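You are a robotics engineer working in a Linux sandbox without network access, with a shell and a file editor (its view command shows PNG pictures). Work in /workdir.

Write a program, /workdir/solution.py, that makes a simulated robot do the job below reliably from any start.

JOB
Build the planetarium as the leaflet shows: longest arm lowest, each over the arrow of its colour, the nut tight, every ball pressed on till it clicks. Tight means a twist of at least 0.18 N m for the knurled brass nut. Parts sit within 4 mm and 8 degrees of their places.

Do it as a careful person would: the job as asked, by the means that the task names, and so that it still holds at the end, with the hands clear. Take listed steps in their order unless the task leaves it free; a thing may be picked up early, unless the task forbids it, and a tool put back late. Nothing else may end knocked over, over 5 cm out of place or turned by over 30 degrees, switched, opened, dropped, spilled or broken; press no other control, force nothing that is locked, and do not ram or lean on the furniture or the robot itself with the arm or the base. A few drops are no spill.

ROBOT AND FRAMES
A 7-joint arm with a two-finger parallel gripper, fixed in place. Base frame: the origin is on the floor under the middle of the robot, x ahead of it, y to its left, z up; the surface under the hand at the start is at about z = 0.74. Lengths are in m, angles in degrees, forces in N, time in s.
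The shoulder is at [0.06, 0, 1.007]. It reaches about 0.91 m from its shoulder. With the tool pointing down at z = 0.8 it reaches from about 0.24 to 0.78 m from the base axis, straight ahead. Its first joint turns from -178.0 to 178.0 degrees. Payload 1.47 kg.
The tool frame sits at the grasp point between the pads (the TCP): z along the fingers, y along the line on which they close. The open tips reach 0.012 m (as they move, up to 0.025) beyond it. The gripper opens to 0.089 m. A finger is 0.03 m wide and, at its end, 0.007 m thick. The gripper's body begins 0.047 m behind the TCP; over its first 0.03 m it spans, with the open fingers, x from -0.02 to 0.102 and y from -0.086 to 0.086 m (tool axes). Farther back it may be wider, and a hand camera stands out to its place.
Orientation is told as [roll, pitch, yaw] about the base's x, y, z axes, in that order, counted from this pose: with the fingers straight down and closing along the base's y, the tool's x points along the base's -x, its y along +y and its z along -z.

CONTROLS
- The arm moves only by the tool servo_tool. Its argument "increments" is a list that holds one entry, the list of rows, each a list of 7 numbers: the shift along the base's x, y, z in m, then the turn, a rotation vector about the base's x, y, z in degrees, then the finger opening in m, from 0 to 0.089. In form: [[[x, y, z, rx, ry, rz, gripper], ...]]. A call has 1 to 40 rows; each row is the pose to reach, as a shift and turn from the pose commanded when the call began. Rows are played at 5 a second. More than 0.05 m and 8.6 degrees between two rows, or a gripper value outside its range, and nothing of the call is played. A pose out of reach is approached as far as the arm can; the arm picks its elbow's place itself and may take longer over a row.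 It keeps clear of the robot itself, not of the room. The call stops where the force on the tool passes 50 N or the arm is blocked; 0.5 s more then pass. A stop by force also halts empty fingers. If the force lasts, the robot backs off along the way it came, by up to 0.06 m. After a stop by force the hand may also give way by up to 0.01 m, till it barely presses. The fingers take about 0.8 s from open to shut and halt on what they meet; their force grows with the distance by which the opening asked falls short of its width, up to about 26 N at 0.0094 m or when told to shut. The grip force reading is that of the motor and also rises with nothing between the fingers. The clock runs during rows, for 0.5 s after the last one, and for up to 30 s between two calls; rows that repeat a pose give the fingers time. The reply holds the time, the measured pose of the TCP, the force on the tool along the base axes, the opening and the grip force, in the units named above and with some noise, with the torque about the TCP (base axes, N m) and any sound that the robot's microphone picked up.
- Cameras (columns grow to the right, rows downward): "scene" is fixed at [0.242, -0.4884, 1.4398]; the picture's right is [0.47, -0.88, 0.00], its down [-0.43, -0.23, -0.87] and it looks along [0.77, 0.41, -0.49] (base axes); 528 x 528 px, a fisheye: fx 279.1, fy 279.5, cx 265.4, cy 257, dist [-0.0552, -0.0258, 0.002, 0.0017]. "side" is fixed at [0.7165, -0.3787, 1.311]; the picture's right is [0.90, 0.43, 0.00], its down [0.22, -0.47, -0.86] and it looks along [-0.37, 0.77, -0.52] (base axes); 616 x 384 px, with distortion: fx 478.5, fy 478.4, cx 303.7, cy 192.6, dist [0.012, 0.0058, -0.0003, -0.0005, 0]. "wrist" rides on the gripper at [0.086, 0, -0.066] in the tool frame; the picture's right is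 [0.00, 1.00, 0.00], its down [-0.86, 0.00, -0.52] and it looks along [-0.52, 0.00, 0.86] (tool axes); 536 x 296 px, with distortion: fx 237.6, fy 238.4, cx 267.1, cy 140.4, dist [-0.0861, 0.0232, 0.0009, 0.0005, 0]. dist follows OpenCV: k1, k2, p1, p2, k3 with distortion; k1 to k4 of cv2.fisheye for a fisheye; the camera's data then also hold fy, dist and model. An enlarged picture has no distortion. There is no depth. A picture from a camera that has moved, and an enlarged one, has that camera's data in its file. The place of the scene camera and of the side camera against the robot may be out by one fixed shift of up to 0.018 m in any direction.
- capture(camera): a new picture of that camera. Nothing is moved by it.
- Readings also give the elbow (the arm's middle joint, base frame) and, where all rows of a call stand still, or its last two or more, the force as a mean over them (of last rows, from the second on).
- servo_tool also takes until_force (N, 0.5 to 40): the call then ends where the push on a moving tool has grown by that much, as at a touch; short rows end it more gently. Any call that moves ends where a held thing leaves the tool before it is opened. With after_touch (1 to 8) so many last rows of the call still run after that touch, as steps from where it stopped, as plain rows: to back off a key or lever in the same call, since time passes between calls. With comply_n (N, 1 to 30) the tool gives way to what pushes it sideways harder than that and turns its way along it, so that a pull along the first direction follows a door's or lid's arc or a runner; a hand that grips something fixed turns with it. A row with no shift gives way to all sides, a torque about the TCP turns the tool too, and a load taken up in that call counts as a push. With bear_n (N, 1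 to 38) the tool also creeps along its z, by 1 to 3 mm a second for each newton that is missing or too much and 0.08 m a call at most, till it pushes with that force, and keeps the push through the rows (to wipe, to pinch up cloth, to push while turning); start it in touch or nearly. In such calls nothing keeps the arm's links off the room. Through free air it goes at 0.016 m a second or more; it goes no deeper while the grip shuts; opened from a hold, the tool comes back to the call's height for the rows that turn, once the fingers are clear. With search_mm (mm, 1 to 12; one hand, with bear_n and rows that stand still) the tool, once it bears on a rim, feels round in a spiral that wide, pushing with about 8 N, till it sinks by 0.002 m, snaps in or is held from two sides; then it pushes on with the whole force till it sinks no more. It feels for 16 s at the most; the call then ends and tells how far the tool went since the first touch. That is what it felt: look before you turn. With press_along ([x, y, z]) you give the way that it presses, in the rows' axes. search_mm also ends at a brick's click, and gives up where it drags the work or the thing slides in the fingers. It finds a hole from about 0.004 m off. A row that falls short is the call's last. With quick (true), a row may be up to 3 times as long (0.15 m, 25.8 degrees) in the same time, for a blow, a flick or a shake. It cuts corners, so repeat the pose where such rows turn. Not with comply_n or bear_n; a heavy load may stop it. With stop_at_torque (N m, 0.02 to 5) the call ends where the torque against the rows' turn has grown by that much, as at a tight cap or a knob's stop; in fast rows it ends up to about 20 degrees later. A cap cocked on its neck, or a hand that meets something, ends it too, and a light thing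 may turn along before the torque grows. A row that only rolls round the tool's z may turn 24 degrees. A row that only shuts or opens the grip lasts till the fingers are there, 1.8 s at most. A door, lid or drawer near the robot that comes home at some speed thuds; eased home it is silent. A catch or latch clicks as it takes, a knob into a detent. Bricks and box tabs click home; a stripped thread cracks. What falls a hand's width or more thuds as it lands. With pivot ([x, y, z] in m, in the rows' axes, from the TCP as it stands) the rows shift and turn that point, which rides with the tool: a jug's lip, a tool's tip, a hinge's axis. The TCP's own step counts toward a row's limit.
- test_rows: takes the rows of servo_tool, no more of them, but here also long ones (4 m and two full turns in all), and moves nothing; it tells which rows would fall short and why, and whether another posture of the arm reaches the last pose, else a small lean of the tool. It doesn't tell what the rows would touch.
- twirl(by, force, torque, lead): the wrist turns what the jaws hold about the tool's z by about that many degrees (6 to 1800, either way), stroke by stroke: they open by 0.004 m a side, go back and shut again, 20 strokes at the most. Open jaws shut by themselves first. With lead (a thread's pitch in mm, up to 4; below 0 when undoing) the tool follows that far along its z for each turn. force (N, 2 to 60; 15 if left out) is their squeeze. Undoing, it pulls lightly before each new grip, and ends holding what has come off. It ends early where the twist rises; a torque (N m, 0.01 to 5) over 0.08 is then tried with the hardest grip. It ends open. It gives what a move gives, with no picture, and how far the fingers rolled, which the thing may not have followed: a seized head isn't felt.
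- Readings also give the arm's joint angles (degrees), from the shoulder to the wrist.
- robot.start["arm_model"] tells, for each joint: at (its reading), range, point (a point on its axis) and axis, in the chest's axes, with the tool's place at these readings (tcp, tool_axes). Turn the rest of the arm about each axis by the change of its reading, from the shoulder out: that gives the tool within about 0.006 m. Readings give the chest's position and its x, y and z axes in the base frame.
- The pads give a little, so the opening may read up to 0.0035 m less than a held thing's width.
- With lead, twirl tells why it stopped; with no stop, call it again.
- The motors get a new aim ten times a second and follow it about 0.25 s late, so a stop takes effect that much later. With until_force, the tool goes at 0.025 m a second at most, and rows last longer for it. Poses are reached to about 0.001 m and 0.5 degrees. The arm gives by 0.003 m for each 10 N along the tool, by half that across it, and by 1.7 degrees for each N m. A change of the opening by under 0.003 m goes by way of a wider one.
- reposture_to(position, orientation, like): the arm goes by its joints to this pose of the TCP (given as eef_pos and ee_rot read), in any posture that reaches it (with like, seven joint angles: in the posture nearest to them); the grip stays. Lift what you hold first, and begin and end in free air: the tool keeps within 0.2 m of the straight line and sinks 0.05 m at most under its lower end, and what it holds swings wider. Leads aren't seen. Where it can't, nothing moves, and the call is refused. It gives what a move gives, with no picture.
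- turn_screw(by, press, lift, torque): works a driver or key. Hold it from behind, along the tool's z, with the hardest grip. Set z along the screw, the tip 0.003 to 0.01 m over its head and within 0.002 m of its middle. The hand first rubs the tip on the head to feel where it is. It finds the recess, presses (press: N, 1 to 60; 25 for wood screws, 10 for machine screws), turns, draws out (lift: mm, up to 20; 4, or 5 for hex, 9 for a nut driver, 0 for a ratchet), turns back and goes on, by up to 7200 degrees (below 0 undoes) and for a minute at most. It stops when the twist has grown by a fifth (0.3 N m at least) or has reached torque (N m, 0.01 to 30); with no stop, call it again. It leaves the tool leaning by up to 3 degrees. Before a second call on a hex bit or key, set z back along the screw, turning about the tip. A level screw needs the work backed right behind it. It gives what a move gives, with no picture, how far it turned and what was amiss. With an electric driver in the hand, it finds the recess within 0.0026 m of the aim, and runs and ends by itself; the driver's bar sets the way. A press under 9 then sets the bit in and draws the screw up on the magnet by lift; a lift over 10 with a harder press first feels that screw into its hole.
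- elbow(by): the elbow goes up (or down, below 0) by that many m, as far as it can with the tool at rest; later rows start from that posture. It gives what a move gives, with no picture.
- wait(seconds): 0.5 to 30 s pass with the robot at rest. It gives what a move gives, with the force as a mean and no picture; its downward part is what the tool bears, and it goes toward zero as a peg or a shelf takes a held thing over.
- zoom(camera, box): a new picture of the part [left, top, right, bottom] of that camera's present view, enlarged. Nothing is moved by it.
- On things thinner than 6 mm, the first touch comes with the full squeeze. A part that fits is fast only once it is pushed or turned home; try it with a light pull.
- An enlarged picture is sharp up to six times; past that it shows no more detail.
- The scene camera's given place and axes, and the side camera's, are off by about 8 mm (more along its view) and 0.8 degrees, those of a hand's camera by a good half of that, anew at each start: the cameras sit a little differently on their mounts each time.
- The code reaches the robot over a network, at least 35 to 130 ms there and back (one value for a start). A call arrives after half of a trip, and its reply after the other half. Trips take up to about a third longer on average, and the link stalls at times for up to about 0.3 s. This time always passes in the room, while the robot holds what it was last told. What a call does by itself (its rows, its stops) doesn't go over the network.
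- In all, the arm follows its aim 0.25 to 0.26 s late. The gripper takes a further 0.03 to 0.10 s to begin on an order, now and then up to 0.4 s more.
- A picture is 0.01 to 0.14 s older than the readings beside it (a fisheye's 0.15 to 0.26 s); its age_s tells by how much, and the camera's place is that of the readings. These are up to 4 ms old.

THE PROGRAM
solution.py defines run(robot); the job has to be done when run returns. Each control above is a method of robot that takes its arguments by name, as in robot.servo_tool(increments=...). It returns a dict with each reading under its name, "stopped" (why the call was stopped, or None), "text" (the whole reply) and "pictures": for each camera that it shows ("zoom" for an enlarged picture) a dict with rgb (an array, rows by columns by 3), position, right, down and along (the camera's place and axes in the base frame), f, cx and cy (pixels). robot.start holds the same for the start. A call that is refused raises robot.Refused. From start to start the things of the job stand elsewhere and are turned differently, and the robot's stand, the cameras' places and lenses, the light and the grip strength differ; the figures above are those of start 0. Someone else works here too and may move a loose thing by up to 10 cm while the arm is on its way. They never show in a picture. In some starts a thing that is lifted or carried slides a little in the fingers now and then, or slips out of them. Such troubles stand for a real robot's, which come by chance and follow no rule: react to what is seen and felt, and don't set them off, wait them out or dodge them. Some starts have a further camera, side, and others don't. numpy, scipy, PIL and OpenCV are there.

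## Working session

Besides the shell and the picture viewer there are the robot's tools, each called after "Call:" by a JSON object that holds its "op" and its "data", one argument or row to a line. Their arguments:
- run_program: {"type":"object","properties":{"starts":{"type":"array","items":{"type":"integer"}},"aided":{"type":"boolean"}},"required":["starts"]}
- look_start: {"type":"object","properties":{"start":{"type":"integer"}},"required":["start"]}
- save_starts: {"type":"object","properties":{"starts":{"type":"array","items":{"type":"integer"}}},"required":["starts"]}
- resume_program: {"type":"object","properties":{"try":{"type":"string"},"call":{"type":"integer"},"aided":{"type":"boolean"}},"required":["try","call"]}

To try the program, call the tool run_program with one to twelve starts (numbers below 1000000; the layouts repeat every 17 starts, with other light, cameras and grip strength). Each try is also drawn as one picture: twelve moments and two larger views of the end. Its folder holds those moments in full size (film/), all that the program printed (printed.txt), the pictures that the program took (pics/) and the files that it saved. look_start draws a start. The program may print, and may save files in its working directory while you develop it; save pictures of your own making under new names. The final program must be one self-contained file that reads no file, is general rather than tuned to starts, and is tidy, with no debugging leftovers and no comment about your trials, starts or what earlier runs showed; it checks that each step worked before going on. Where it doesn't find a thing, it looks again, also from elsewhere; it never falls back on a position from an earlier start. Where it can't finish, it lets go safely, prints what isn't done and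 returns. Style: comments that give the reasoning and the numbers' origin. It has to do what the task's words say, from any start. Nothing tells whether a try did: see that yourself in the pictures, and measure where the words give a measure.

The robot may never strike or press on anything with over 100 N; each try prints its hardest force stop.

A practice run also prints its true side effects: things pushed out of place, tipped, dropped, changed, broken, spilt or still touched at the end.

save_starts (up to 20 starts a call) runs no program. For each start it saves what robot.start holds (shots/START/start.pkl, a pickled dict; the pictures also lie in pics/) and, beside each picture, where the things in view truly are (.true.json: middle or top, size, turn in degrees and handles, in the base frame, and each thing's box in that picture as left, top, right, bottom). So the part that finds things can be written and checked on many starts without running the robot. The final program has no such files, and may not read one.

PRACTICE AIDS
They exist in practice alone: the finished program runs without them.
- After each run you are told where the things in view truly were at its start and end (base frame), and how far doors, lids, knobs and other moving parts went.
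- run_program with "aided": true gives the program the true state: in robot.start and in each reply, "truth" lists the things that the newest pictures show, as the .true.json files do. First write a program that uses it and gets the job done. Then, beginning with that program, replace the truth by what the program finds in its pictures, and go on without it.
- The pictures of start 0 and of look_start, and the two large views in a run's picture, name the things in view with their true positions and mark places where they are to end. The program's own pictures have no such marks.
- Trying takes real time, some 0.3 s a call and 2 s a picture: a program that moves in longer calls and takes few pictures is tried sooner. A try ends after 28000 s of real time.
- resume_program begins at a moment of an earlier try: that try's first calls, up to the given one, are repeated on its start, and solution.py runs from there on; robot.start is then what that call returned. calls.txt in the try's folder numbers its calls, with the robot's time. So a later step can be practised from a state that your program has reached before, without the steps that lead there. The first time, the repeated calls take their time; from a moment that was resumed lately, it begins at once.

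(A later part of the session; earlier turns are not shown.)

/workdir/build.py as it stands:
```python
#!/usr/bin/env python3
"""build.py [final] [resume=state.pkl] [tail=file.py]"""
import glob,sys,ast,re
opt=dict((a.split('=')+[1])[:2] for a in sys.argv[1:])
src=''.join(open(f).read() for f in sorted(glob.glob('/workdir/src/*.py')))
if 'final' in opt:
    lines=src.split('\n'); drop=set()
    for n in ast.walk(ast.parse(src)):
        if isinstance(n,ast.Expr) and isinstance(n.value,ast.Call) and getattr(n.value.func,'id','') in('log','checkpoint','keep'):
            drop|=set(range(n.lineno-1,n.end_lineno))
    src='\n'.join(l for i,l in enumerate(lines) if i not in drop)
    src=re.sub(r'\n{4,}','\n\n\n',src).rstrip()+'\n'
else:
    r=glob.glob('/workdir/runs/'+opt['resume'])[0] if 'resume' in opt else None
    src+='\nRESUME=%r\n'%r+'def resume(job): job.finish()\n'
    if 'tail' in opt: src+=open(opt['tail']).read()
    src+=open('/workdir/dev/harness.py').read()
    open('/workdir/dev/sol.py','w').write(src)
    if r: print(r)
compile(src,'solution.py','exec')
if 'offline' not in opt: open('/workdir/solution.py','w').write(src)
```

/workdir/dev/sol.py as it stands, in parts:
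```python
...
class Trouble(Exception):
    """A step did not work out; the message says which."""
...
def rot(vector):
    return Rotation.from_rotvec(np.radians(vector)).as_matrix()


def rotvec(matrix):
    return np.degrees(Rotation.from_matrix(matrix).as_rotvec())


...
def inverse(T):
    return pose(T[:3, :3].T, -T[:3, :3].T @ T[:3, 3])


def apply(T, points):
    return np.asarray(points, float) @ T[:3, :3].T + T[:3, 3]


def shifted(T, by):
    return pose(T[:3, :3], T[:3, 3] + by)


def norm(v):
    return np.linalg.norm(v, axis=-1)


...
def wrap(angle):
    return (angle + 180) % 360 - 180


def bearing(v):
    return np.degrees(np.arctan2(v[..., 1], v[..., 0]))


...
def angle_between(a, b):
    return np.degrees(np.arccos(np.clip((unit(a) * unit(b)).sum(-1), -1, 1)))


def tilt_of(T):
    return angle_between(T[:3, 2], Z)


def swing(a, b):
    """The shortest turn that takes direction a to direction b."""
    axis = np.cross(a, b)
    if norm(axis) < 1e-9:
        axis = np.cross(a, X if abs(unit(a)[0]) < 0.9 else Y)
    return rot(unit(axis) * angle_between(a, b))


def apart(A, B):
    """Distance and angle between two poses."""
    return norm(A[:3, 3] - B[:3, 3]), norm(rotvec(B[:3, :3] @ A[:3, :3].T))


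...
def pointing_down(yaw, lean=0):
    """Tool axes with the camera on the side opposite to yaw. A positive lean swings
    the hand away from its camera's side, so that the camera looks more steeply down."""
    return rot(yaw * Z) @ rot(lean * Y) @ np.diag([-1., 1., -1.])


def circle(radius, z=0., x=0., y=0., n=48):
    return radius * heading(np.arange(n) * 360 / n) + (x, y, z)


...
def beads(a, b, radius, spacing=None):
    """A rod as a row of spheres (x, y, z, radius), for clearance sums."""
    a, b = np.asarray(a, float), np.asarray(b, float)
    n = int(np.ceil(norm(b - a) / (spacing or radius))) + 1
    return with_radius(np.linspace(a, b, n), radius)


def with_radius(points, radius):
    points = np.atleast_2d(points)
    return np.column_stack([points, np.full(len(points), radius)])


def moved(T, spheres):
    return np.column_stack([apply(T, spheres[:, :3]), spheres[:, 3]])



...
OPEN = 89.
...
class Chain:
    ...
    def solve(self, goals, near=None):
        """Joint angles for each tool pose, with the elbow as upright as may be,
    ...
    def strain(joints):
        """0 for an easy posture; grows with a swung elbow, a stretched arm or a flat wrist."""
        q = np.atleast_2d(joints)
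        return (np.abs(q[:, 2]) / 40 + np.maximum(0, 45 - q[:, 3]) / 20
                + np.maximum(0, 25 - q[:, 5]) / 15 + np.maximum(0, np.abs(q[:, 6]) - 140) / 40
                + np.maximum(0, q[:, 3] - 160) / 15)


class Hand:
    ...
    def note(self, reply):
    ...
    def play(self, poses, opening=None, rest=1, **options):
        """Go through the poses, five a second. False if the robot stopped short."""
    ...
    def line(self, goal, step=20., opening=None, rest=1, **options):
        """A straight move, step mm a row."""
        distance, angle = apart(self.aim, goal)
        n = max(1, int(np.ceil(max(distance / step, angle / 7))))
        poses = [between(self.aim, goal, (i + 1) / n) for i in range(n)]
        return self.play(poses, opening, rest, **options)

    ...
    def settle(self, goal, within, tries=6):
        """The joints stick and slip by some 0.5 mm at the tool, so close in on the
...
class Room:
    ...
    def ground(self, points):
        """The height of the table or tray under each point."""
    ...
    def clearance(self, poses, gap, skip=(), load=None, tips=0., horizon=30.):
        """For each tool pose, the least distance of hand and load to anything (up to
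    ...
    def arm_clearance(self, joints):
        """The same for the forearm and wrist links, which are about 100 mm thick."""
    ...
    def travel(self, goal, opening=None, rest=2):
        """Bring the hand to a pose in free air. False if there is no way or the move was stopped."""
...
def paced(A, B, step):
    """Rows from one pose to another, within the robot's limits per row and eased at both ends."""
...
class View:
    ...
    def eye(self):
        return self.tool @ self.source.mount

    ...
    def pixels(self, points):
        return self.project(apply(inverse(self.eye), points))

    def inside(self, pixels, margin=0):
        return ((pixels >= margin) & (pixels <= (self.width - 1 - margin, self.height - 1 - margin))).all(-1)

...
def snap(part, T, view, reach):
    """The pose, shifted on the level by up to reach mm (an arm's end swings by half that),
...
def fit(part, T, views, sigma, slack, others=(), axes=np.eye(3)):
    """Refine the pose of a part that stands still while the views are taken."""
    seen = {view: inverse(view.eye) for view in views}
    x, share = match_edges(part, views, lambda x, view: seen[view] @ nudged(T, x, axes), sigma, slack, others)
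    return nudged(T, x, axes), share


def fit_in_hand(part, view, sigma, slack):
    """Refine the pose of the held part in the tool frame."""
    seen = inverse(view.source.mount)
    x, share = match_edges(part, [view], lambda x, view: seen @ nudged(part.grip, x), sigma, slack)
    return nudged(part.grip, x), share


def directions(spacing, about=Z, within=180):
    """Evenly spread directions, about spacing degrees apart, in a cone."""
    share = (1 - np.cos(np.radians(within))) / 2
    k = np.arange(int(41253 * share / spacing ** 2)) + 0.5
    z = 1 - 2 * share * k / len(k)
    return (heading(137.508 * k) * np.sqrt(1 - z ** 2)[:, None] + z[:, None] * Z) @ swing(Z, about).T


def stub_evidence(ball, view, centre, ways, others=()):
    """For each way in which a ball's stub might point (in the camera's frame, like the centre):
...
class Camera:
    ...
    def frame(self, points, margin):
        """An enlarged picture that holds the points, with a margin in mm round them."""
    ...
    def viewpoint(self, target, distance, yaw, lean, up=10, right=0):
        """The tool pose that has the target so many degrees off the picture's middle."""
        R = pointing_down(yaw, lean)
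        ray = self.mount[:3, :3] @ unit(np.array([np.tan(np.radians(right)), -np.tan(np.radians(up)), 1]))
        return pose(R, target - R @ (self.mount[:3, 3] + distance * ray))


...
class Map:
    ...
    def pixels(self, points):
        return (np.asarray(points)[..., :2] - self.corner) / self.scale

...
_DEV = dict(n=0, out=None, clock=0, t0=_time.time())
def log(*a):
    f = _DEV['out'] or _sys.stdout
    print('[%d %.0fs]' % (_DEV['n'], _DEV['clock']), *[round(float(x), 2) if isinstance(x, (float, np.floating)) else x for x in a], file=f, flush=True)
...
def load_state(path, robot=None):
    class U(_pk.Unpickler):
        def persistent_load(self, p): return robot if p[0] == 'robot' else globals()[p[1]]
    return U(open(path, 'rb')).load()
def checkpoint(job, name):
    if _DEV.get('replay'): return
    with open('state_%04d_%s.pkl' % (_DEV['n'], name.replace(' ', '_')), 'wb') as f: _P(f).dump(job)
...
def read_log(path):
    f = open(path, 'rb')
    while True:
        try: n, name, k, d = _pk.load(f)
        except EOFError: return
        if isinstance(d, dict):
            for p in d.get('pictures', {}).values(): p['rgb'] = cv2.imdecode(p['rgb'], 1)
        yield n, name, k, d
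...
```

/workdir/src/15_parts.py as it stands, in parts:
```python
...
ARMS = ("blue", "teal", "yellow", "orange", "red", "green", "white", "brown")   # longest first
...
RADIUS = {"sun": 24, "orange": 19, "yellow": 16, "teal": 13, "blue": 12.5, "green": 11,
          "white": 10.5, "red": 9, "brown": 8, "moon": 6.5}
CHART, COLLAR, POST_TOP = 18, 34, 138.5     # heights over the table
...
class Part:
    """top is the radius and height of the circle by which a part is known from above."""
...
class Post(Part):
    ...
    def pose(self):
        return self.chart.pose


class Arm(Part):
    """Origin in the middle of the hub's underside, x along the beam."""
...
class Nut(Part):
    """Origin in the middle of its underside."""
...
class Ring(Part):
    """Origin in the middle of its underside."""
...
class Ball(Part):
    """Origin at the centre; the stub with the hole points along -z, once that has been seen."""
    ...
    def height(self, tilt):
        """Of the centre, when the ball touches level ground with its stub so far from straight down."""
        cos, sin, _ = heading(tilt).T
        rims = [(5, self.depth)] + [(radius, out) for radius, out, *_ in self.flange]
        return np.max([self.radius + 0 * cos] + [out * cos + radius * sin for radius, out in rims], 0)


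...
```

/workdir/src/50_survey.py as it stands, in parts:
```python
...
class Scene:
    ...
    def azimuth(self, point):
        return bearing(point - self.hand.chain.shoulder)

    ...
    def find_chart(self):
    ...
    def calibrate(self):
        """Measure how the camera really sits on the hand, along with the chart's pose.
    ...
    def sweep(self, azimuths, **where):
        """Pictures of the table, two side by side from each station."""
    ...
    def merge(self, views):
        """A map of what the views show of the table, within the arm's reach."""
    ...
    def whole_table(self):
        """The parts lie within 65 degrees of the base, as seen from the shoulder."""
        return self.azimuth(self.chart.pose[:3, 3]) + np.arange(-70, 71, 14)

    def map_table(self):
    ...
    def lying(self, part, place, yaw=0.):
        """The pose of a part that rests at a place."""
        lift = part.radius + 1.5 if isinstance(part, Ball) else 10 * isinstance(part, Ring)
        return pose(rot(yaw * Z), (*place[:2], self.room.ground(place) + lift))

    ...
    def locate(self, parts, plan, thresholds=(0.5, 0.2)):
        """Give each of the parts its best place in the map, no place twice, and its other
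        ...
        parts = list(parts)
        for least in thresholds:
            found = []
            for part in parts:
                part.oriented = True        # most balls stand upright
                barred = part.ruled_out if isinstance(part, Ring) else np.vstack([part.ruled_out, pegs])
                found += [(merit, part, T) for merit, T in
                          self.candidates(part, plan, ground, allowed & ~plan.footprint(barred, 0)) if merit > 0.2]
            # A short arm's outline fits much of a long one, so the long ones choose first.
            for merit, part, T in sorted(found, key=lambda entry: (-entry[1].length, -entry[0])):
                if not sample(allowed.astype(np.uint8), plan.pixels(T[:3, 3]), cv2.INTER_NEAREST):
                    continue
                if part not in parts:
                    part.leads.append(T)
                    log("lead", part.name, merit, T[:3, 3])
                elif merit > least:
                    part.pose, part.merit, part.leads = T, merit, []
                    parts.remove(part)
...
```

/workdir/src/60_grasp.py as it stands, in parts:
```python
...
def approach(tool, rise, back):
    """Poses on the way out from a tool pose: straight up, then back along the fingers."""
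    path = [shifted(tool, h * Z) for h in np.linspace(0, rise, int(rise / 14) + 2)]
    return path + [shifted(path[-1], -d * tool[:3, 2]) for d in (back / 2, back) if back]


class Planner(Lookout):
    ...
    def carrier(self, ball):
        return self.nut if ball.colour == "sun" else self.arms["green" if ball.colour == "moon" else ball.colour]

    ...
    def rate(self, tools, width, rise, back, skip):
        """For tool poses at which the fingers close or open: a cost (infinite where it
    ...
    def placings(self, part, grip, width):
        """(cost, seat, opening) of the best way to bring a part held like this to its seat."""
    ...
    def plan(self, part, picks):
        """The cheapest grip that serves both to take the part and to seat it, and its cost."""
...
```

```bash
cd /workdir && python3 - <<'EOF'
p='src/50_survey.py'; s=open(p).read()
s=s.replace('''            # A short arm's outline fits much of a long one, so the long ones choose first.
            for merit, part, T in sorted(found, key=lambda entry: (-entry[1].length, -entry[0])):''','''            # A small part's outline may fit some piece of a large one, so size counts too.
            for merit, part, T in sorted(found, key=lambda e: -50 * e[0] - e[1].length - e[1].top[0]):''')
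open(p,'w').write(s)
EOF
cat > src/55_look.py <<'EOF'


class Lookout(Scene):
    """Close looks at single things."""

    def others(self, part):
        return [thing for thing in self.room.things.values()
                if thing is not part and (thing.pose is not None or thing.grip is not None)]

    def loose(self):
        return [part for part in self.parts if not part.seated and part.grip is None]

    def picture(self, part, margin=8):
        """An enlarged picture of a part, wherever it is."""
        T = part.pose if part.grip is None else self.hand.pose @ part.grip
        points = part.beads[part.beads[:, 2] < 20] if isinstance(part, Arm) else part.beads
        if part.grip is not None and isinstance(part, Arm):
            points = points[points[:, 0] < 30]
        return self.camera.frame(apply(T, points[:, :3]), margin + points[:, 3].max())

    def vantage(self, target, size, views, skip=()):
        """Go to the best of the views (cost, distance, yaw, lean, up) of a thing of that size.
        The more of it is hidden, the worse the view. The yaw taken, or None."""
        hand, room = self.hand, self.room
        poses = np.array([self.camera.viewpoint(target, *view[1:]) for view in views])
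        joints, ok = hand.chain.solve(poses)
        costs = np.array([view[0] for view in views]) + hand.chain.strain(joints) / 2
        costs += np.abs(joints - hand.joints).max(1) / 100
        spheres = room.spheres(skip)
        spheres = spheres[spheres[:, 2] + spheres[:, 3] > target[2] + 5]
        for i, T in enumerate(poses):
            sight = apply(T, self.camera.mount[:3, 3]) - target
            along = np.clip((spheres[:, :3] - target) @ sight / (sight @ sight), 0.1, 1)
            free = (norm(spheres[:, :3] - target - along[:, None] * sight) - spheres[:, 3]).min()
            costs[i] += 5 * max(0, 1 - free / size)
        tries = 0
        for i in np.argsort(costs):
            if ok[i] and room.clearance(poses[i], OPEN)[0] >= 25 and room.arm_clearance(joints[i])[0] >= 15:
                if room.travel(poses[i], OPEN):
                    return views[i][2]
                tries += 1
                if tries == 4:
                    break
        return None

    def look_down_on(self, place, size, skip=(), distance=330):
        """From 330 mm, a picture holds all that lies within a shove (100 mm) of the place."""
        views = [(abs(lean - 12) / 20 + extra / 60, distance + extra, yaw, lean, up) for yaw in np.arange(0, 360, 20)
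                 for lean, up in ((12, 10), (24, 6), (-4, 10), (-20, 10)) for extra in (0, 60)]
        if self.vantage(place, size, views, skip) is None:
            raise Trouble("there is no way to a view of it")
        return self.camera.frame(place + circle(125), 0)

    def confirm(self, part, views, reach=0.):
        """Refine the pose of a loose part that is within reach of it; False if its edges are not there."""
        T = snap(part, part.pose, views[-1], reach) if reach else part.pose
        sigma = 3, 3, 2 if isinstance(part, (Ball, Ring)) else 0.7, 0.2, 0.2, 2 * isinstance(part, Arm) + 0.01
        T, share = fit(part, T, views, sigma, 2.5, self.others(part))
        log("confirm", part.name, share, T[:3, 3], T[:3, 3] - part.pose[:3, 3], rotvec(T[:3, :3] @ part.pose[:3, :3].T))
        if share > 0.5:
            part.pose, part.merit = T, 1.
        return share > 0.5

    def review(self, view):
        """Check the loose parts that should show in a view, and seek in it those that don't."""
        gone = [part for part in self.loose() if part.pose is None or (
            view.inside(view.pixels(part.pose[:3, 3]), 20)
            and fit(part, part.pose, [view], (3, 3, 2, 0.2, 0.2, 2), 3, self.others(part))[1] < 0.35)]
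        log("review", [part.name for part in gone])
        if gone:
            self.locate(gone, self.merge([view]), (0.45,))

    def find(self, part):
        """Close views of a loose part, wherever it has got to. If it is not where it was,
        it is sought near by, then at its leads, then all over the table from two heights."""
        sweeps = [(None, {})] * (part.pose is not None) + [(self.whole_table(), {})] + [
            (self.whole_table() + 7, dict(out=out, height=330)) for out in (400, 680)]
        while True:
            if part.pose is not None:
                last = part.pose[:3, 3]
                self.review(self.look_down_on(last, part.top[0], [part.name]))
                if norm(part.pose[:3, 3] - last) > 40:
                    self.look_down_on(part.pose[:3, 3], part.top[0], [part.name])
                views = [self.picture(part, 14)]
                if self.orient(part, views) if isinstance(part, Ball) else self.confirm(part, views, 6):
                    part.ruled_out = Part.ruled_out
                    return views
                part.ruled_out = np.vstack([part.ruled_out, with_radius(part.pose[:3, 3], 5)])
                part.pose = None
            if part.leads and sweeps and sweeps[0][0] is not None:
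                part.pose, part.merit = part.leads.pop(0), 0.
            elif sweeps:
                azimuths, where = sweeps.pop(0)
                views = self.sweep(self.azimuth(last) + np.array([-14, 0, 14]) if azimuths is None else azimuths, **where)
                if views:
                    self.locate([part], self.merge(views), (0.4 if azimuths is None else 0.2,))
            else:
                part.ruled_out = Part.ruled_out
                raise Trouble("it was not found")

    def stub(self, ball, views, ways):
        """The likeliest of the ways for the stub to point, and the evidence for it."""
        T = ball.pose if ball.grip is None else views[0].tool @ ball.grip
        evidence = sum(stub_evidence(ball, view, apply(inverse(view.eye), T[:3, 3]), ways @ view.eye[:3, :3],
                                     self.others(ball)) for view in views)
        return ways[evidence.argmax()], evidence.max()

    def orient(self, ball, views):
        """Find a ball's centre and its stub, from slanting views that are added to views.
        A ball on its stub stands higher than one that has tipped over, whose stub shows
        from some side. False if there is no such ball."""
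        yaws = []
        for ball.oriented in (True, False):
            if self.confirm(ball, views, 8):
                break
        else:
            return False
        for _ in range(4):
            options = [(extra / 80 + abs(lean + 14) / 40 + sum(max(0, 110 - abs(wrap(yaw - y))) / 15 for y in yaws),
                        190 + extra, yaw, lean, up) for yaw in np.arange(0, 360, 15)
                       for lean, up in ((-14, -10), (-30, 6), (-4, -10)) for extra in (0, 70, 150)]
            yaws.append(self.vantage(ball.pose[:3, 3], ball.top[0] + 5, options, [ball.name]))
            if yaws[-1] is None:
                break
            views.append(self.picture(ball, 6))
            ball.oriented = False
            ball.pose, share = fit(ball, ball.pose, views, (3, 3, 3, 0.01, 0.01, 0.01), 3, self.others(ball))
            way, evidence = self.stub(ball, views, directions(np.degrees(0.6 / ball.depth)))
            centre = ball.pose[:3, 3]
            spare = centre[2] - self.room.ground(centre) - ball.depth
            log("orient", ball.name, share, "spare", spare, "tilt", angle_between(way, -Z), bearing(way), "evidence", evidence)
            if share < 0.3:
                return False
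            if spare > -1.3 and (evidence < 14 or angle_between(way, -Z) < 15):
                way = -Z
            elif evidence < 14 or len(yaws) < 2:
                continue
            ball.pose, ball.oriented = pose(swing(-Z, way), centre), True
            return True
        raise Trouble("it was not seen which way its stub points")

    def measure_chart(self):
        view = self.camera.frame(apply(self.chart.pose, circle(80, CHART)), 5)
        T, share = fit(self.chart, self.chart.pose, [view], (4, 4, 0.1, 0.01, 0.01, 3), 4, self.others(self.chart))
        log("chart", share, T[:3, 3], T[:3, 3] - self.chart.pose[:3, 3], rotvec(T[:3, :3] @ self.chart.pose[:3, :3].T))
        if share > 0.6:
            self.move_model(T)
        return share > 0.6

    def move_model(self, T):
        """The base is found at a new pose; what is built on it has gone along."""
        change = T @ inverse(self.chart.pose)
        for part in [self.chart] + [part for part in self.parts if part.seated]:
            part.pose = change @ part.pose

    def measure_arm(self, arm, views):
        """The square hole has some play, so a seated arm may point a little off its arrow."""
        T, share = fit(arm, arm.pose, views, (0.3, 0.3, 0.3, 0.2, 0.2, 2), 3, self.others(arm), arm.pose[:3, :3])
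        log("arm", arm.name, share, (inverse(arm.pose) @ T)[:3, 3], rotvec(arm.pose[:3, :3].T @ T[:3, :3]), "pin", apply(T, arm.pins[arm.colour]) - apply(arm.pose, arm.pins[arm.colour]))
        if share > 0.4:
            arm.pose = T
        return share > 0.4

    def measure_grip(self, part, sigma, slack=3):
        view = self.picture(part)
        if isinstance(part, Ball):
            part.oriented = False
            part.grip = fit_in_hand(part, view, (2, 0.5, 2, 0.01, 0.01, 0.01), slack)[0]
            before = -(view.tool @ part.grip)[:3, 2]
            way, evidence = self.stub(part, [view], directions(np.degrees(0.25 / part.depth), before, 30))
            log("stub in hand", angle_between(way, before), evidence)
            if evidence > 6:
                part.grip[:3, :3] = swing(-part.grip[:3, 2], way @ view.tool[:3, :3]) @ part.grip[:3, :3]
            part.oriented = True
        G, share = fit_in_hand(part, view, sigma, slack)
        log("grip", part.name, share, G[:3, 3], G[:3, 3] - part.grip[:3, 3], rotvec(G[:3, :3] @ part.grip[:3, :3].T), self.hand.gap)
        if share > 0.5:
            self.hold(part, G)
        return share > 0.5

    def hold(self, part, grip):
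        part.pose, part.grip = None, grip
        self.room.load = moved(grip, part.beads)

    def unhold(self, part):
        part.pose, part.grip = self.hand.pose @ part.grip, None
        self.room.load = None
EOF
cat >> src/60_grasp.py <<'EOF'

    def rests(self, part, spot):
        """(cost, pose) for ways to let go of the held part at a spot, the best lying level
        or upright. A ball that can't be righted in this grip is brought nearer to it."""
        if not isinstance(part, Ball):
            lift = self.lying(part, spot)[2, 3] if not isinstance(part, Ring) else spot[2]
            return [(0, pose(rot(yaw * Z), (*spot[:2], lift))) for yaw in range(0, 360, 30)]
        found = []
        upright = np.degrees(np.arctan2(part.grip[0, 2], -part.grip[2, 2]))
        for lean in [*range(-45, 46, 5)] + [upright] * int(abs(upright) < 50):
            R = pointing_down(0, lean) @ part.grip[:3, :3]
            tilt = tilt_of(R)
            if tilt < 9:
                R, tilt = np.eye(3), 0.
            # Between upright and lying on its side, it would topple when let go.
            fall = (part.height(tilt) - part.radius) * (tilt > 0)
            found += [(tilt / 12 + fall, pose(rot(yaw * Z) @ R, spot + part.height(tilt) * Z)) for yaw in range(0, 360, 45)]
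        return found

    def parking(self, part, width):
        """The pose at which to set the held part down for a better grip, and the opening there."""
        room = self.room
        spheres = room.spheres()
        free = np.array([(norm(spheres[:, :2] - spot[:2]) - spheres[:, 3]).min() for spot in self.spots])
        out = norm((self.spots - self.hand.chain.shoulder)[:, :2])
        costs = (np.abs(out - 500) / 100) ** 2 + np.maximum(0, 110 - free) / 25 + norm(self.spots - self.hand.pose[:3, 3]) / 400
        best = (np.inf, None, None)
        for _ in range(3):
            spot, spot_cost = self.spots[costs.argmin()], costs.min()
            costs[norm(self.spots - spot) < 60] = np.inf
            rests = [(cost, T) for cost, T in self.rests(part, spot) if not isinstance(part, Arm) or self.level(moved(T, part.beads), spot)]
            tools = [T @ inverse(part.grip) for _, T in rests]
            if not rests or spot_cost > best[0]:
                continue
            # The fingertips must stay off the ground.
            rated, openings = self.rate(tools, width, 27, 0, [])
            rated += np.where(room.clearance(tools, width, horizon=1) < 0.3, np.inf, [cost for cost, _ in rests])
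            for i in np.argsort(rated)[:2]:
                if spot_cost + rated[i] < best[0]:
                    part.pose = rests[i][1]
                    total = spot_cost + rated[i] + min(self.plan(part, self.picks(part))[0], 10)
                    part.pose = None
                    log("parking", spot, spot_cost, rated[i], total, tilt_of(rests[i][1]))
                    if total < best[0]:
                        best = total, rests[i][1], openings[i]
        return best[1:]

    def level(self, spheres, spot):
        """Whether spheres lie over free ground of the spot's height."""
        spots = self.spots[self.spots[:, 2] == spot[2]]
        others = self.room.spheres()
        return (norm(spheres[:, None, :2] - spots[:, :2]).min(1).max() < 35
                and (norm(spheres[:, None, :3] - others[:, :3]) - others[:, 3]).min() > 20)
EOF
cat > src/70_job.py <<'EOF'


# ------------------------------------------------------------------ taking and setting down

class Handler(Planner):

    def go(self, goal, opening=None, rest=2):
        if not self.room.travel(goal, opening, rest):
            raise Trouble("the hand did not get there")

    def lower(self, goal, force, **options):
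        """Down until the goal is reached or the push has grown by force. How many mm are missing."""
        self.hand.line(goal, 5, until_force=force, rest=2, **options)
        log("  lower", self.hand.pose[:3, 3] - goal[:3, 3], self.hand.force)
        return self.hand.pose[2, 3] - goal[2, 3]

    def back_off(self, height, opening=None, back=0):
        """Open the fingers, if asked, then go straight up and back along them."""
        hand = self.hand
        if opening is not None:
            hand.grip(opening)
        top = shifted(hand.aim, height * Z)
        return hand.play(paced(hand.aim, top, 16) + paced(top, shifted(top, -back * top[:3, 2]), 16))

    def take(self, part, grasp, views):
        hand = self.hand
        before = part.pose
        self.go(shifted(grasp.tool, 45 * Z), grasp.opening)
        close = self.picture(part)
        if not (self.confirm(part, [close], 4) and self.confirm(part, views + [close])):
            raise Trouble("it is no longer there")
        tool = part.pose @ inverse(before) @ grasp.tool if isinstance(part, Arm) else shifted(grasp.tool, (part.pose - before)[:3, 3])
        tool[:3, :3] = swing(tool[:3, 2], grasp.tool[:3, 2]) @ tool[:3, :3]
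        hand.line(shifted(tool, 22 * Z), 12, rest=2)
        hand.settle(shifted(tool, 22 * Z), 0.8)
        if self.lower(tool, 5) > 3:
            self.back_off(45)
            raise Trouble("the fingers met something on the way down")
        hand.settle(tool, 0.5, 3)
        log("  at grasp", hand.pose[:3, 3] - tool[:3, 3], hand.force)
        hand.grip(max(grasp.width - 12, 0))
        log("  shut", hand.gap, hand.force)
        if not -4 < hand.gap - grasp.width < 2:
            self.back_off(45, grasp.opening)
            raise Trouble("the fingers did not close on it")
        grip = inverse(hand.pose) @ part.pose
        # The fingers have drawn it to their middle.
        grip[1, 3] = (inverse(tool) @ part.pose)[1, 3]
        self.hold(part, grip)
        self.width = grasp.width
        if not self.back_off(45):
            raise Trouble("it did not come up")

    def set_down(self, part):
        hand = self.hand
        self.measure_grip(part, (2, 0.5, 2, 1, 1, 1))
        T, opening = self.parking(part, self.width)
        if T is None:
            raise Trouble("there is no place to set it down")
        tool = T @ inverse(part.grip)
        self.go(shifted(tool, 30 * Z))
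        hand.line(shifted(tool, 5 * Z), 12)
        hand.line(shifted(tool, -3 * Z), 1, until_force=2.5)
        log("  set down", hand.pose[:3, 3] - tool[:3, 3], hand.force)
        self.unhold(part)
        self.back_off(45, opening)

    def fetch(self, part):
        """Take the part in a grip that can seat it, by way of other grips if need be."""
        for regrips in range(5):
            views = self.find(part)
            picks = self.picks(part)
            if not picks:
                raise Trouble("there is no room for the fingers round it")
            cost, grasp = self.plan(part, picks)
            direct = cost < picks[0].cost + 5 + 2 * regrips
            if not direct:
                grasp = min(picks, key=lambda g: g.cost + angle_between(g.tool[:3, 2], -part.pose[:3, 2]) / 12)
            log("plan", part.name, direct, cost, grasp.cost, grasp.width, grasp.opening, (inverse(grasp.tool) @ part.pose)[:3, 3], "lean", np.degrees(np.arcsin(grasp.tool[2, 0])))
            self.take(part, grasp, views)
            if direct:
                return
            self.set_down(part)
        raise Trouble("no grip was found that could seat it")


# ------------------------------------------------------------------ the job

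class Job(Handler):

    def present(self, part, sigma):
        """Bring the held part over its seat and measure both. The tool pose that seats it, and the opening."""
        cost, seat, opening = self.placings(part, part.grip, self.width)
        if not np.isfinite(cost):
            raise Trouble("no way to seat it")
        rise = self.rise(part)
        self.go(approach(seat @ inverse(part.grip), rise + 4, 24)[-1], rest=3)
        self.measure_grip(part, sigma)
        self.measure_chart()
        if isinstance(part, Ball) and isinstance(self.carrier(part), Arm):
            self.measure_arm(self.carrier(part), [self.camera.frame(self.seat(part)[:3, 3] - (part.depth + 8) * Z, 20)])
        tool = pose(self.seat(part)[:3, :3] if isinstance(part, Arm) else seat[:3, :3], self.seat(part)[:3, 3]) @ inverse(part.grip)
        self.hand.line(shifted(tool, (rise + 4) * Z), 8, rest=2)
        self.hand.settle(shifted(tool, (rise + 4) * Z), 0.3)
        log("  over seat", self.hand.pose[:3, 3] - tool[:3, 3], apart(self.hand.pose, tool)[1])
        return tool, opening

    def thread(self, arm):
        tool, opening = self.present(arm, (2, 0.5, 2, 0.5, 0.7, 1.5))
        missing = self.lower(shifted(tool, -3 * Z), 10, comply_n=1.5) - 3
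        if missing > 2:
            raise Trouble("it stuck on the post")
        self.unhold(arm)
        arm.pose, arm.seated = self.seat(arm), True
        self.back_off(self.rise(arm) + 4, opening, 24)

    def screw(self, nut):
        tool, opening = self.present(nut, (2, 0.5, 2, 0.5, 0.5, 0.01))
        self.lower(tool, 3)
        self.picture(nut, 20)
        checkpoint(self, "nut on stud")
        for _ in range(1):
            self.hand.note(self.hand.robot.twirl(by=1800, lead=1.25, torque=0.25))
            log("twirled", self.hand.pose[:3, 3] - tool[:3, 3], self.hand.gap, self.hand.force)

    def survey(self):
        for _ in range(3):
            self.find_chart()
            if self.calibrate():
                return self.map_table()
        raise Trouble("the camera could not be measured on the star chart")

    def finish(self):
        for arm in self.arms.values():
            if not arm.seated:
                self.fetch(arm)
                checkpoint(self, "held " + arm.name)
                self.thread(arm)
                checkpoint(self, arm.name)
        self.fetch(self.nut)
        checkpoint(self, "held nut")
        self.screw(self.nut)
EOF
cat > dev/tail.py <<'EOF'
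def resume(job):
    import glob
    old=load_state(glob.glob('/workdir/runs/013_start18/state*views*')[0])
    sc=job; sc.__class__=Job
    sc.arms={c:Arm(c) for c in ARMS}; sc.balls={c:Ball(c) for c in RADIUS}; sc.nut,sc.ring=Nut(),Ring()
    sc.parts = [*sc.arms.values(), sc.nut, *sc.balls.values(), sc.ring]
    sc.room.things = {thing.name: thing for thing in [sc.chart, sc.post] + sc.parts}; sc.room.trays=[]
    sc.sweep=lambda *a,**k:old.views; _DEV['replay']=True; sc.map_table(); del sc.sweep; _DEV['replay']=False
    for a in sc.arms.values(): a.pose,a.seated=sc.seat(a),True
    job.finish()
EOF
python3 build.py resume=013_start18/state_0302* tail=dev/tail.py
```

```text
/workdir/runs/013_start18/state_0302_brown_arm.pkl
```

Call:
{"op": "resume_program", "data": {
  "try": "013_start18",
  "call": 302
}}

```text
start 18: the program ran to its end; ended at 589 s after 44 calls; force stops 0; side effects: none; picture: runs/016_start18/film.png
truly, at the start (base frame, m): star chart base middle [0.408, 0.289, 0.809], turned 150.0 degrees; blue planet arm middle [0.241, 0.47, 0.799], turned 135.0 degrees; teal planet arm middle [0.199, 0.417, 0.793], turned 135.0 degrees; yellow planet arm middle [0.299, 0.525, 0.787], turned -26.0 degrees; flat planet ring middle [0.717, 0.073, 0.758], turned -45.0 degrees; orange planet arm middle [0.501, 0.489, 0.775], turned -67.0 degrees; red planet arm middle [0.112, 0.726, 0.769], turned -109.0 degrees; green planet arm middle [0.24, 0.644, 0.771], turned -45.0 degrees; white planet arm middle [0.083, 0.498, 0.763], turned -45.0 degrees; brown planet arm middle [0.414, 0.664, 0.751], turned 16.0 degrees; blue planet middle [0.636, 0.083, 0.76], turned 55.0 degrees; teal planet middle [0.532, 0.135, 0.76], turned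 -107.0 degrees; yellow planet middle [0.576, -0.063, 0.757], turned 11.0 degrees; orange planet middle [0.809, 0.045, 0.76], turned -88.0 degrees; red planet middle [0.681, 0.141, 0.756], turned -130.0 degrees; green planet middle [0.767, 0.0, 0.752], turned -49.0 degrees
truly, at the end (base frame, m): star chart base middle [0.407, 0.289, 0.809], turned 150.0 degrees; blue planet arm middle [0.341, 0.271, 0.827], turned -165.0 degrees; teal planet arm middle [0.46, 0.259, 0.833], turned -29.0 degrees; yellow planet arm middle [0.393, 0.34, 0.839], turned 105.0 degrees; flat planet ring middle [0.717, 0.073, 0.758], turned -45.0 degrees; orange planet arm middle [0.385, 0.249, 0.845], turned -119.0 degrees; red planet arm middle [0.444, 0.299, 0.851], turned 16.0 degrees; green planet arm middle [0.375, 0.296, 0.859], turned 150.0 degrees; white planet arm middle [0.413, 0.266, 0.863], turned -75.0 degrees; brown planet arm middle [0.415, 0.303, 0.869], turned 60.0 degrees; blue planet middle [0.636, 0.083, 0.76], turned 55.0 degrees; teal planet middle [0.532, 0.135, 0.76], turned -107.0 degrees; yellow planet middle [0.576, -0.063, 0.757], turned 11.0 degrees; orange planet middle [0.809, 0.045, 0.76], turned -88.0 degrees; red planet middle [0.681, 0.141, 0.756], turned -130.0 degrees; green planet middle [0.767, 0.0, 0.752], turned -49.0 degrees
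```

```bash
cd /workdir; grep -v -e ' cand ' -e '^\[302' runs/016_start18/out.txt | cut -c1-420
```

```text
[304 456s]   reposture [23.4 53.1 -0.8 39.2  0.  75.6  3. ] 0.8
[306 458s] review []
[307 458s] confirm nut 0.93 [750.96 291.66 740.27] [-0.77 -0.3   0.04] [-0.01  0.    0.  ]
[307 458s] plan nut False inf 2.41 30 44.0 [ 6.86 -0.   28.29] lean -15.0
[308 463s]   reposture [ 20.5  57.6  -0.4  50.9  11.3  60.2 135.8] 0.4
[310 465s] confirm nut 1.0 [751.19 291.9  741.18] [0.23 0.24 0.92] [ 0.02 -0.01  0.  ]
[310 465s] confirm nut 0.96 [751.15 291.68 741.52] [-0.04 -0.22  0.33] [ 0.01 -0.01  0.  ]
[313 470s]   lower [0.3  0.52 0.78] [ 0.17  0.06 -0.12]
[314 471s]   at grasp [-0.   -0.48 -0.62] [ 0.4 -0.3  0.4]
[315 472s]   shut 30.1 [ 0.09 -0.16  0.08]
[317 474s] grip nut 1.0 [ 6.84  0.22 28.67] [0.53 0.22 0.67] [ 0.2  -0.24 -0.06] 30.1
[317 474s] parking [267.44 450.37 746.19] 1.29 0.0 3.97 0.0
[317 474s] parking [267.44 450.37 746.19] 1.29 0.0 3.97 0.0
[317 474s] parking [204.44 471.37 746.19] 1.46 0.0 4.13 0.0
[317 474s] parking [204.44 471.37 746.19] 1.46 0.0 4.13 0.0
[317 474s] parking [141.44 492.37 746.19] 1.62 0.0 4.29 0.0
[317 474s] parking [141.44 492.37 746.19] 1.62 0.0 4.29 0.0
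[319 492s]   reposture [63.4 17.9  1.8 96.6  0.4 79.9  4.9] 1.8
[322 498s]   <servo_tool> stopped in row 6: the force on the tool changed by as much as was asked; the commanded pose now lies on the row's line, as far along as the tool got
[322 498s]   set down [-0.03 -0.2   0.94] [-0.4  0.6 -0.4]
[327 504s] review []
[328 504s] confirm nut 0.94 [266.6  449.49 747.1 ] [-0.87 -0.8  -0.04] [-0.01  0.01 -0.  ]
[328 504s] plan nut True 2.7 0.0 30 44.0 [ 0.03  0.01 25.87] lean 0.0
[331 509s] confirm nut 0.93 [267.   450.82 747.65] [0.4  1.34 0.56] [-0.01 -0.    0.  ]
[331 509s] confirm nut 0.82 [266.84 449.96 746.96] [-0.16 -0.86 -0.69] [-0.    0.01 -0.  ]
[333 513s]   lower [-0.02  0.37  0.77] [-0.25 -0.05  0.24]
[333 513s]   at grasp [-0.02  0.37  0.77] [-0.25 -0.05  0.24]
[334 515s]   shut 29.8 [ 0.23 -0.05  0.18]
[338 521s] grip nut 0.98 [ 0.55  0.22 26.06] [ 0.75  0.21 -0.68] [ 0.01 -0.11 -0.  ] 29.8
[339 521s] chart 1.0 [407.53 288.9  740.17] [-0.08 -0.1  -0.  ] [-0.    0.   -0.03]
[343 526s]   over seat [-0.15 -0.04 12.87] 0.43
[344 527s]   <servo_tool> stopped in row 3: the force on the tool changed by as much as was asked; the commanded pose now lies on the row's line, as far along as the tool got
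[344 527s]   lower [-0.05  0.36  8.57] [ 2.5  1.8 -5. ]
[346 589s]   <twirl> fingers rolled: 1070.0 strokes: 7
[346 589s] twirled [0.45 0.46 6.47] 44.3 [ 0.26  0.14 -0.2 ]
[346 589s] end; real 701.49
```

```bash
cd /workdir/dev && python3 - <<'EOF'
from sol import *
for n,name,k,d in read_log('/workdir/runs/016_start18/log.pkl'):
    if n in(344,346): print(n,name,d['text'])
EOF
python3 mont.py 016 2 337-345; tail -4 ../runs/016_start18/calls.txt; ls ../runs/016_start18/pics | tail -4
```

```text
344 servo_tool clock: 527.4
eef_pos: [0.407, 0.2891, 0.9048]
ee_rot: [0.4, 0.1, -120.3]
force: [2.5, 1.8, -5.0]
ft_torque: [0.06, -0.05, -0.12]
finger_gap: 0.0289
grip_force: 27.8
joint angles: [45.6, 0.7, -5.7, 127.0, -0.3, 52.1, -19.6]
elbow: [0.1003, 0.0343, 1.2962]
joints allow a turn about the tool's z of: [190.0, -150.0]
chest position: [0.0003, 0.0002, 1.0071]
chest axes: [[1.0, 0.0, -0.0001], [0.0, 1.0, -0.0001], [0.0001, 0.0001, 1.0]]
stopped in row 3: the force on the tool changed by as much as was asked; the commanded pose now lies on the row's line, as far along as the tool got
346 twirl clock: 589.4
eef_pos: [0.4075, 0.2892, 0.9027]
ee_rot: [0.5, 0.9, 69.8]
force: [0.5, -0.1, 0.2]
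mean force: [0.26, 0.14, -0.2]
ft_torque: [0.0, -0.06, 0.0]
finger_gap: 0.0443
grip_force: 0.0
joint angles: [27.2, 1.9, 12.7, 125.8, -0.5, 53.4, 150.4]
elbow: [0.1119, 0.0382, 1.2995]
chest position: [0.0002, 0.0001, 1.0071]
chest axes: [[1.0, 0.0, 0.0], [0.0, 1.0, 0.0], [0.0, 0.0, 1.0]]
fingers rolled: 1070.0
strokes: 7
343 526.3 s servo_tool
344 527.4 s servo_tool
345 527.5 s zoom
346 589.4 s twirl
381_zoom.json
381_zoom.png
387_zoom.json
387_zoom.pngTraceback (most recent call last):
  File "/workdir/dev/mont.py", line 22, in <module>
    mont(ims,cols,'/workdir/v/a.png',scale)
    ~~~~^^^^^^^^^^^^^^^^^^^^^^^^^^^^^^^^^^^
  File "/workdir/dev/mont.py", line 3, in mont
    H=max(i.shape[0] for i in ims); W=max(i.shape[1] for i in ims)
ValueError: max() iterable argument is empty
```

View /workdir/runs/016_start18/film.png

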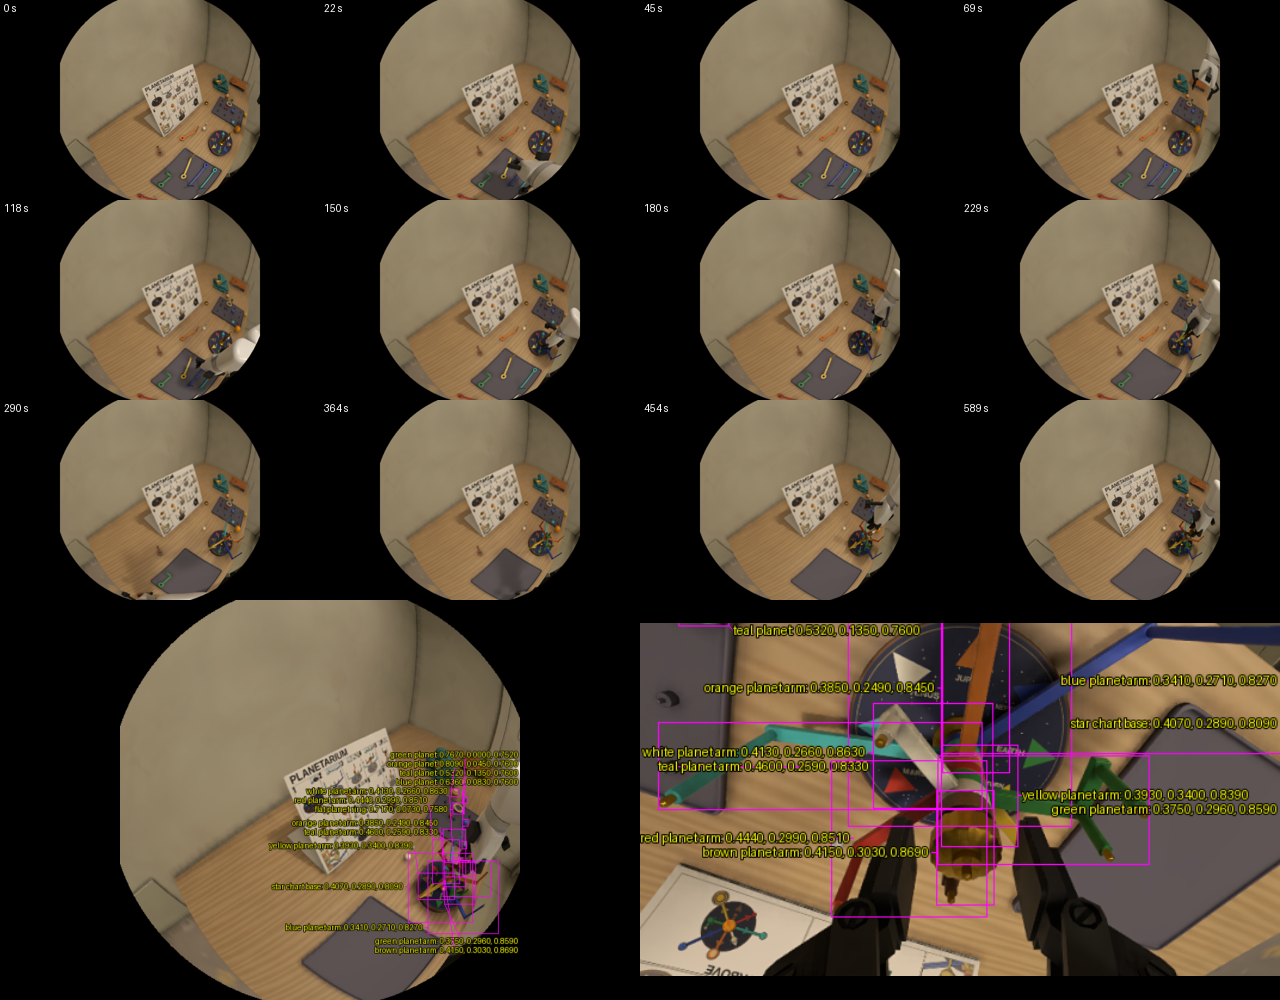

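```bash
cd /workdir && cat > dev/tail.py <<'EOF'
def resume(job):
    import glob
    old=load_state(glob.glob('/workdir/runs/013_start18/state*views*')[0])
    sc=job; sc.__class__=Job
    sc.arms={c:Arm(c) for c in ARMS}; sc.balls={c:Ball(c) for c in RADIUS}; sc.nut,sc.ring=Nut(),Ring()
    sc.parts = [*sc.arms.values(), sc.nut, *sc.balls.values(), sc.ring]
    sc.room.things = {thing.name: thing for thing in [sc.chart, sc.post] + sc.parts}; sc.room.trays=[]
    sc.sweep=lambda *a,**k:old.views; _DEV['replay']=True; sc.map_table(); del sc.sweep; _DEV['replay']=False
    for a in sc.arms.values(): a.pose,a.seated=sc.seat(a),True
    self=job; nut=job.nut; h=job.hand
    job.fetch(nut)
    tool, opening = self.present(nut, (2, 0.5, 2, 0.5, 0.5, 0.01))
    self.lower(tool, 3)
    self.unhold(nut)
    for k in range(7):
        h.note(h.robot.twirl(by=1080, lead=1.25, torque=0.25)); h.aim=h.pose.copy(); text=h.text; st=h.stopped
        nut.pose=self.seat(nut); nut.pose[2,3]+=max(0,h.pose[2,3]-tool[2,3])
        nut.pose,sh=fit(nut,nut.pose,[self.picture(nut,20)],(.2,.2,4,.1,.1,.01),4)
        self.measure_chart()
        log("twirled", h.pose[:3, 3] - tool[:3, 3], h.gap, h.force, 'nut', nut.pose[2,3]-self.seat(nut)[2,3], sh, st)
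        if st or not text.strip().split('\n')[-1].startswith('strokes') or 'stop' in text: break
    nut.seated=True; nut.pose=self.seat(nut)
    self.back_off(40)
    checkpoint(job,'nut')
    wide=self.look_down_on(self.chart.pose[:3,3]+100*Z,10,[p.name for p in self.parts if p.seated]+['post'],300)
    for a in self.arms.values(): self.measure_arm(a,[self.camera.frame(apply(a.pose,a.beads[:,:3]),8)])
    for c in ('sun','red','green','blue'):
        ball=self.balls[c]
        try:
            self.fetch(ball); checkpoint(job,'held '+c)
            tool,opening=self.present(ball,(2,.5,2,3,3,.01))
            self.camera.frame(self.seat(ball)[:3,3]-ball.depth*Z,20)
            h.line(shifted(tool,7*Z),5,rest=2)
            for z in np.arange(6,-9,-1.):
                h.line(shifted(tool,z*Z),5,rest=3)
                log('  step',z,h.pose[:3,3]-tool[:3,3],h.force)
                if z==4: self.camera.frame(self.seat(ball)[:3,3]-ball.depth*Z,20)
                if 'click' in h.text or h.force[2]>22: break
            self.camera.frame(self.seat(ball)[:3,3]-ball.depth*Z,20)
            self.unhold(ball); ball.seated=True; ball.pose=self.seat(ball)
            self.back_off(0,opening,35); self.measure_chart(); self.picture(ball,15)
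            checkpoint(job,c)
        except Trouble as e: log('TROUBLE',e); break
EOF
python3 build.py resume=013_start18/state_0302* tail=dev/tail.py
```

```text
/workdir/runs/013_start18/state_0302_brown_arm.pkl
```

Call:
{"op": "resume_program", "data": {
  "try": "013_start18",
  "call": 302
}}

```text
start 18: the program ran to its end; ended at 964 s after 260 calls; force stops 0; side effects: none; picture: runs/017_start18/film.png
truly, at the start (base frame, m): star chart base middle [0.408, 0.289, 0.809], turned 150.0 degrees; blue planet arm middle [0.241, 0.47, 0.799], turned 135.0 degrees; teal planet arm middle [0.199, 0.417, 0.793], turned 135.0 degrees; yellow planet arm middle [0.299, 0.525, 0.787], turned -26.0 degrees; flat planet ring middle [0.717, 0.073, 0.758], turned -45.0 degrees; orange planet arm middle [0.501, 0.489, 0.775], turned -67.0 degrees; red planet arm middle [0.112, 0.726, 0.769], turned -109.0 degrees; green planet arm middle [0.24, 0.644, 0.771], turned -45.0 degrees; white planet arm middle [0.083, 0.498, 0.763], turned -45.0 degrees; brown planet arm middle [0.414, 0.664, 0.751], turned 16.0 degrees; blue planet middle [0.636, 0.083, 0.76], turned 55.0 degrees; teal planet middle [0.532, 0.135, 0.76], turned -107.0 degrees; yellow planet middle [0.576, -0.063, 0.757], turned 11.0 degrees; orange planet middle [0.809, 0.045, 0.76], turned -88.0 degrees; red planet middle [0.681, 0.141, 0.756], turned -130.0 degrees; green planet middle [0.767, 0.0, 0.752], turned -49.0 degrees
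truly, at the end (base frame, m): star chart base middle [0.407, 0.286, 0.809], turned 148.0 degrees; blue planet arm middle [0.34, 0.27, 0.827], turned -167.0 degrees; teal planet arm middle [0.459, 0.255, 0.833], turned -31.0 degrees; yellow planet arm middle [0.394, 0.338, 0.839], turned 103.0 degrees; flat planet ring middle [0.717, 0.073, 0.758], turned -45.0 degrees; orange planet arm middle [0.383, 0.247, 0.845], turned -121.0 degrees; red planet arm middle [0.444, 0.295, 0.851], turned 14.0 degrees; green planet arm middle [0.375, 0.294, 0.859], turned 148.0 degrees; white planet arm middle [0.412, 0.263, 0.863], turned -78.0 degrees; brown planet arm middle [0.415, 0.299, 0.869], turned 58.0 degrees; blue planet middle [0.265, 0.253, 0.889], turned -170.0 degrees; teal planet middle [0.532, 0.135, 0.76], turned -107.0 degrees; yellow planet middle [0.576, -0.063, 0.757], turned 11.0 degrees; orange planet middle [0.809, 0.045, 0.76], turned -88.0 degrees; red planet middle [0.49, 0.307, 0.884], turned 76.0 degrees; green planet middle [0.347, 0.324, 0.886], turned 112.0 degrees
```

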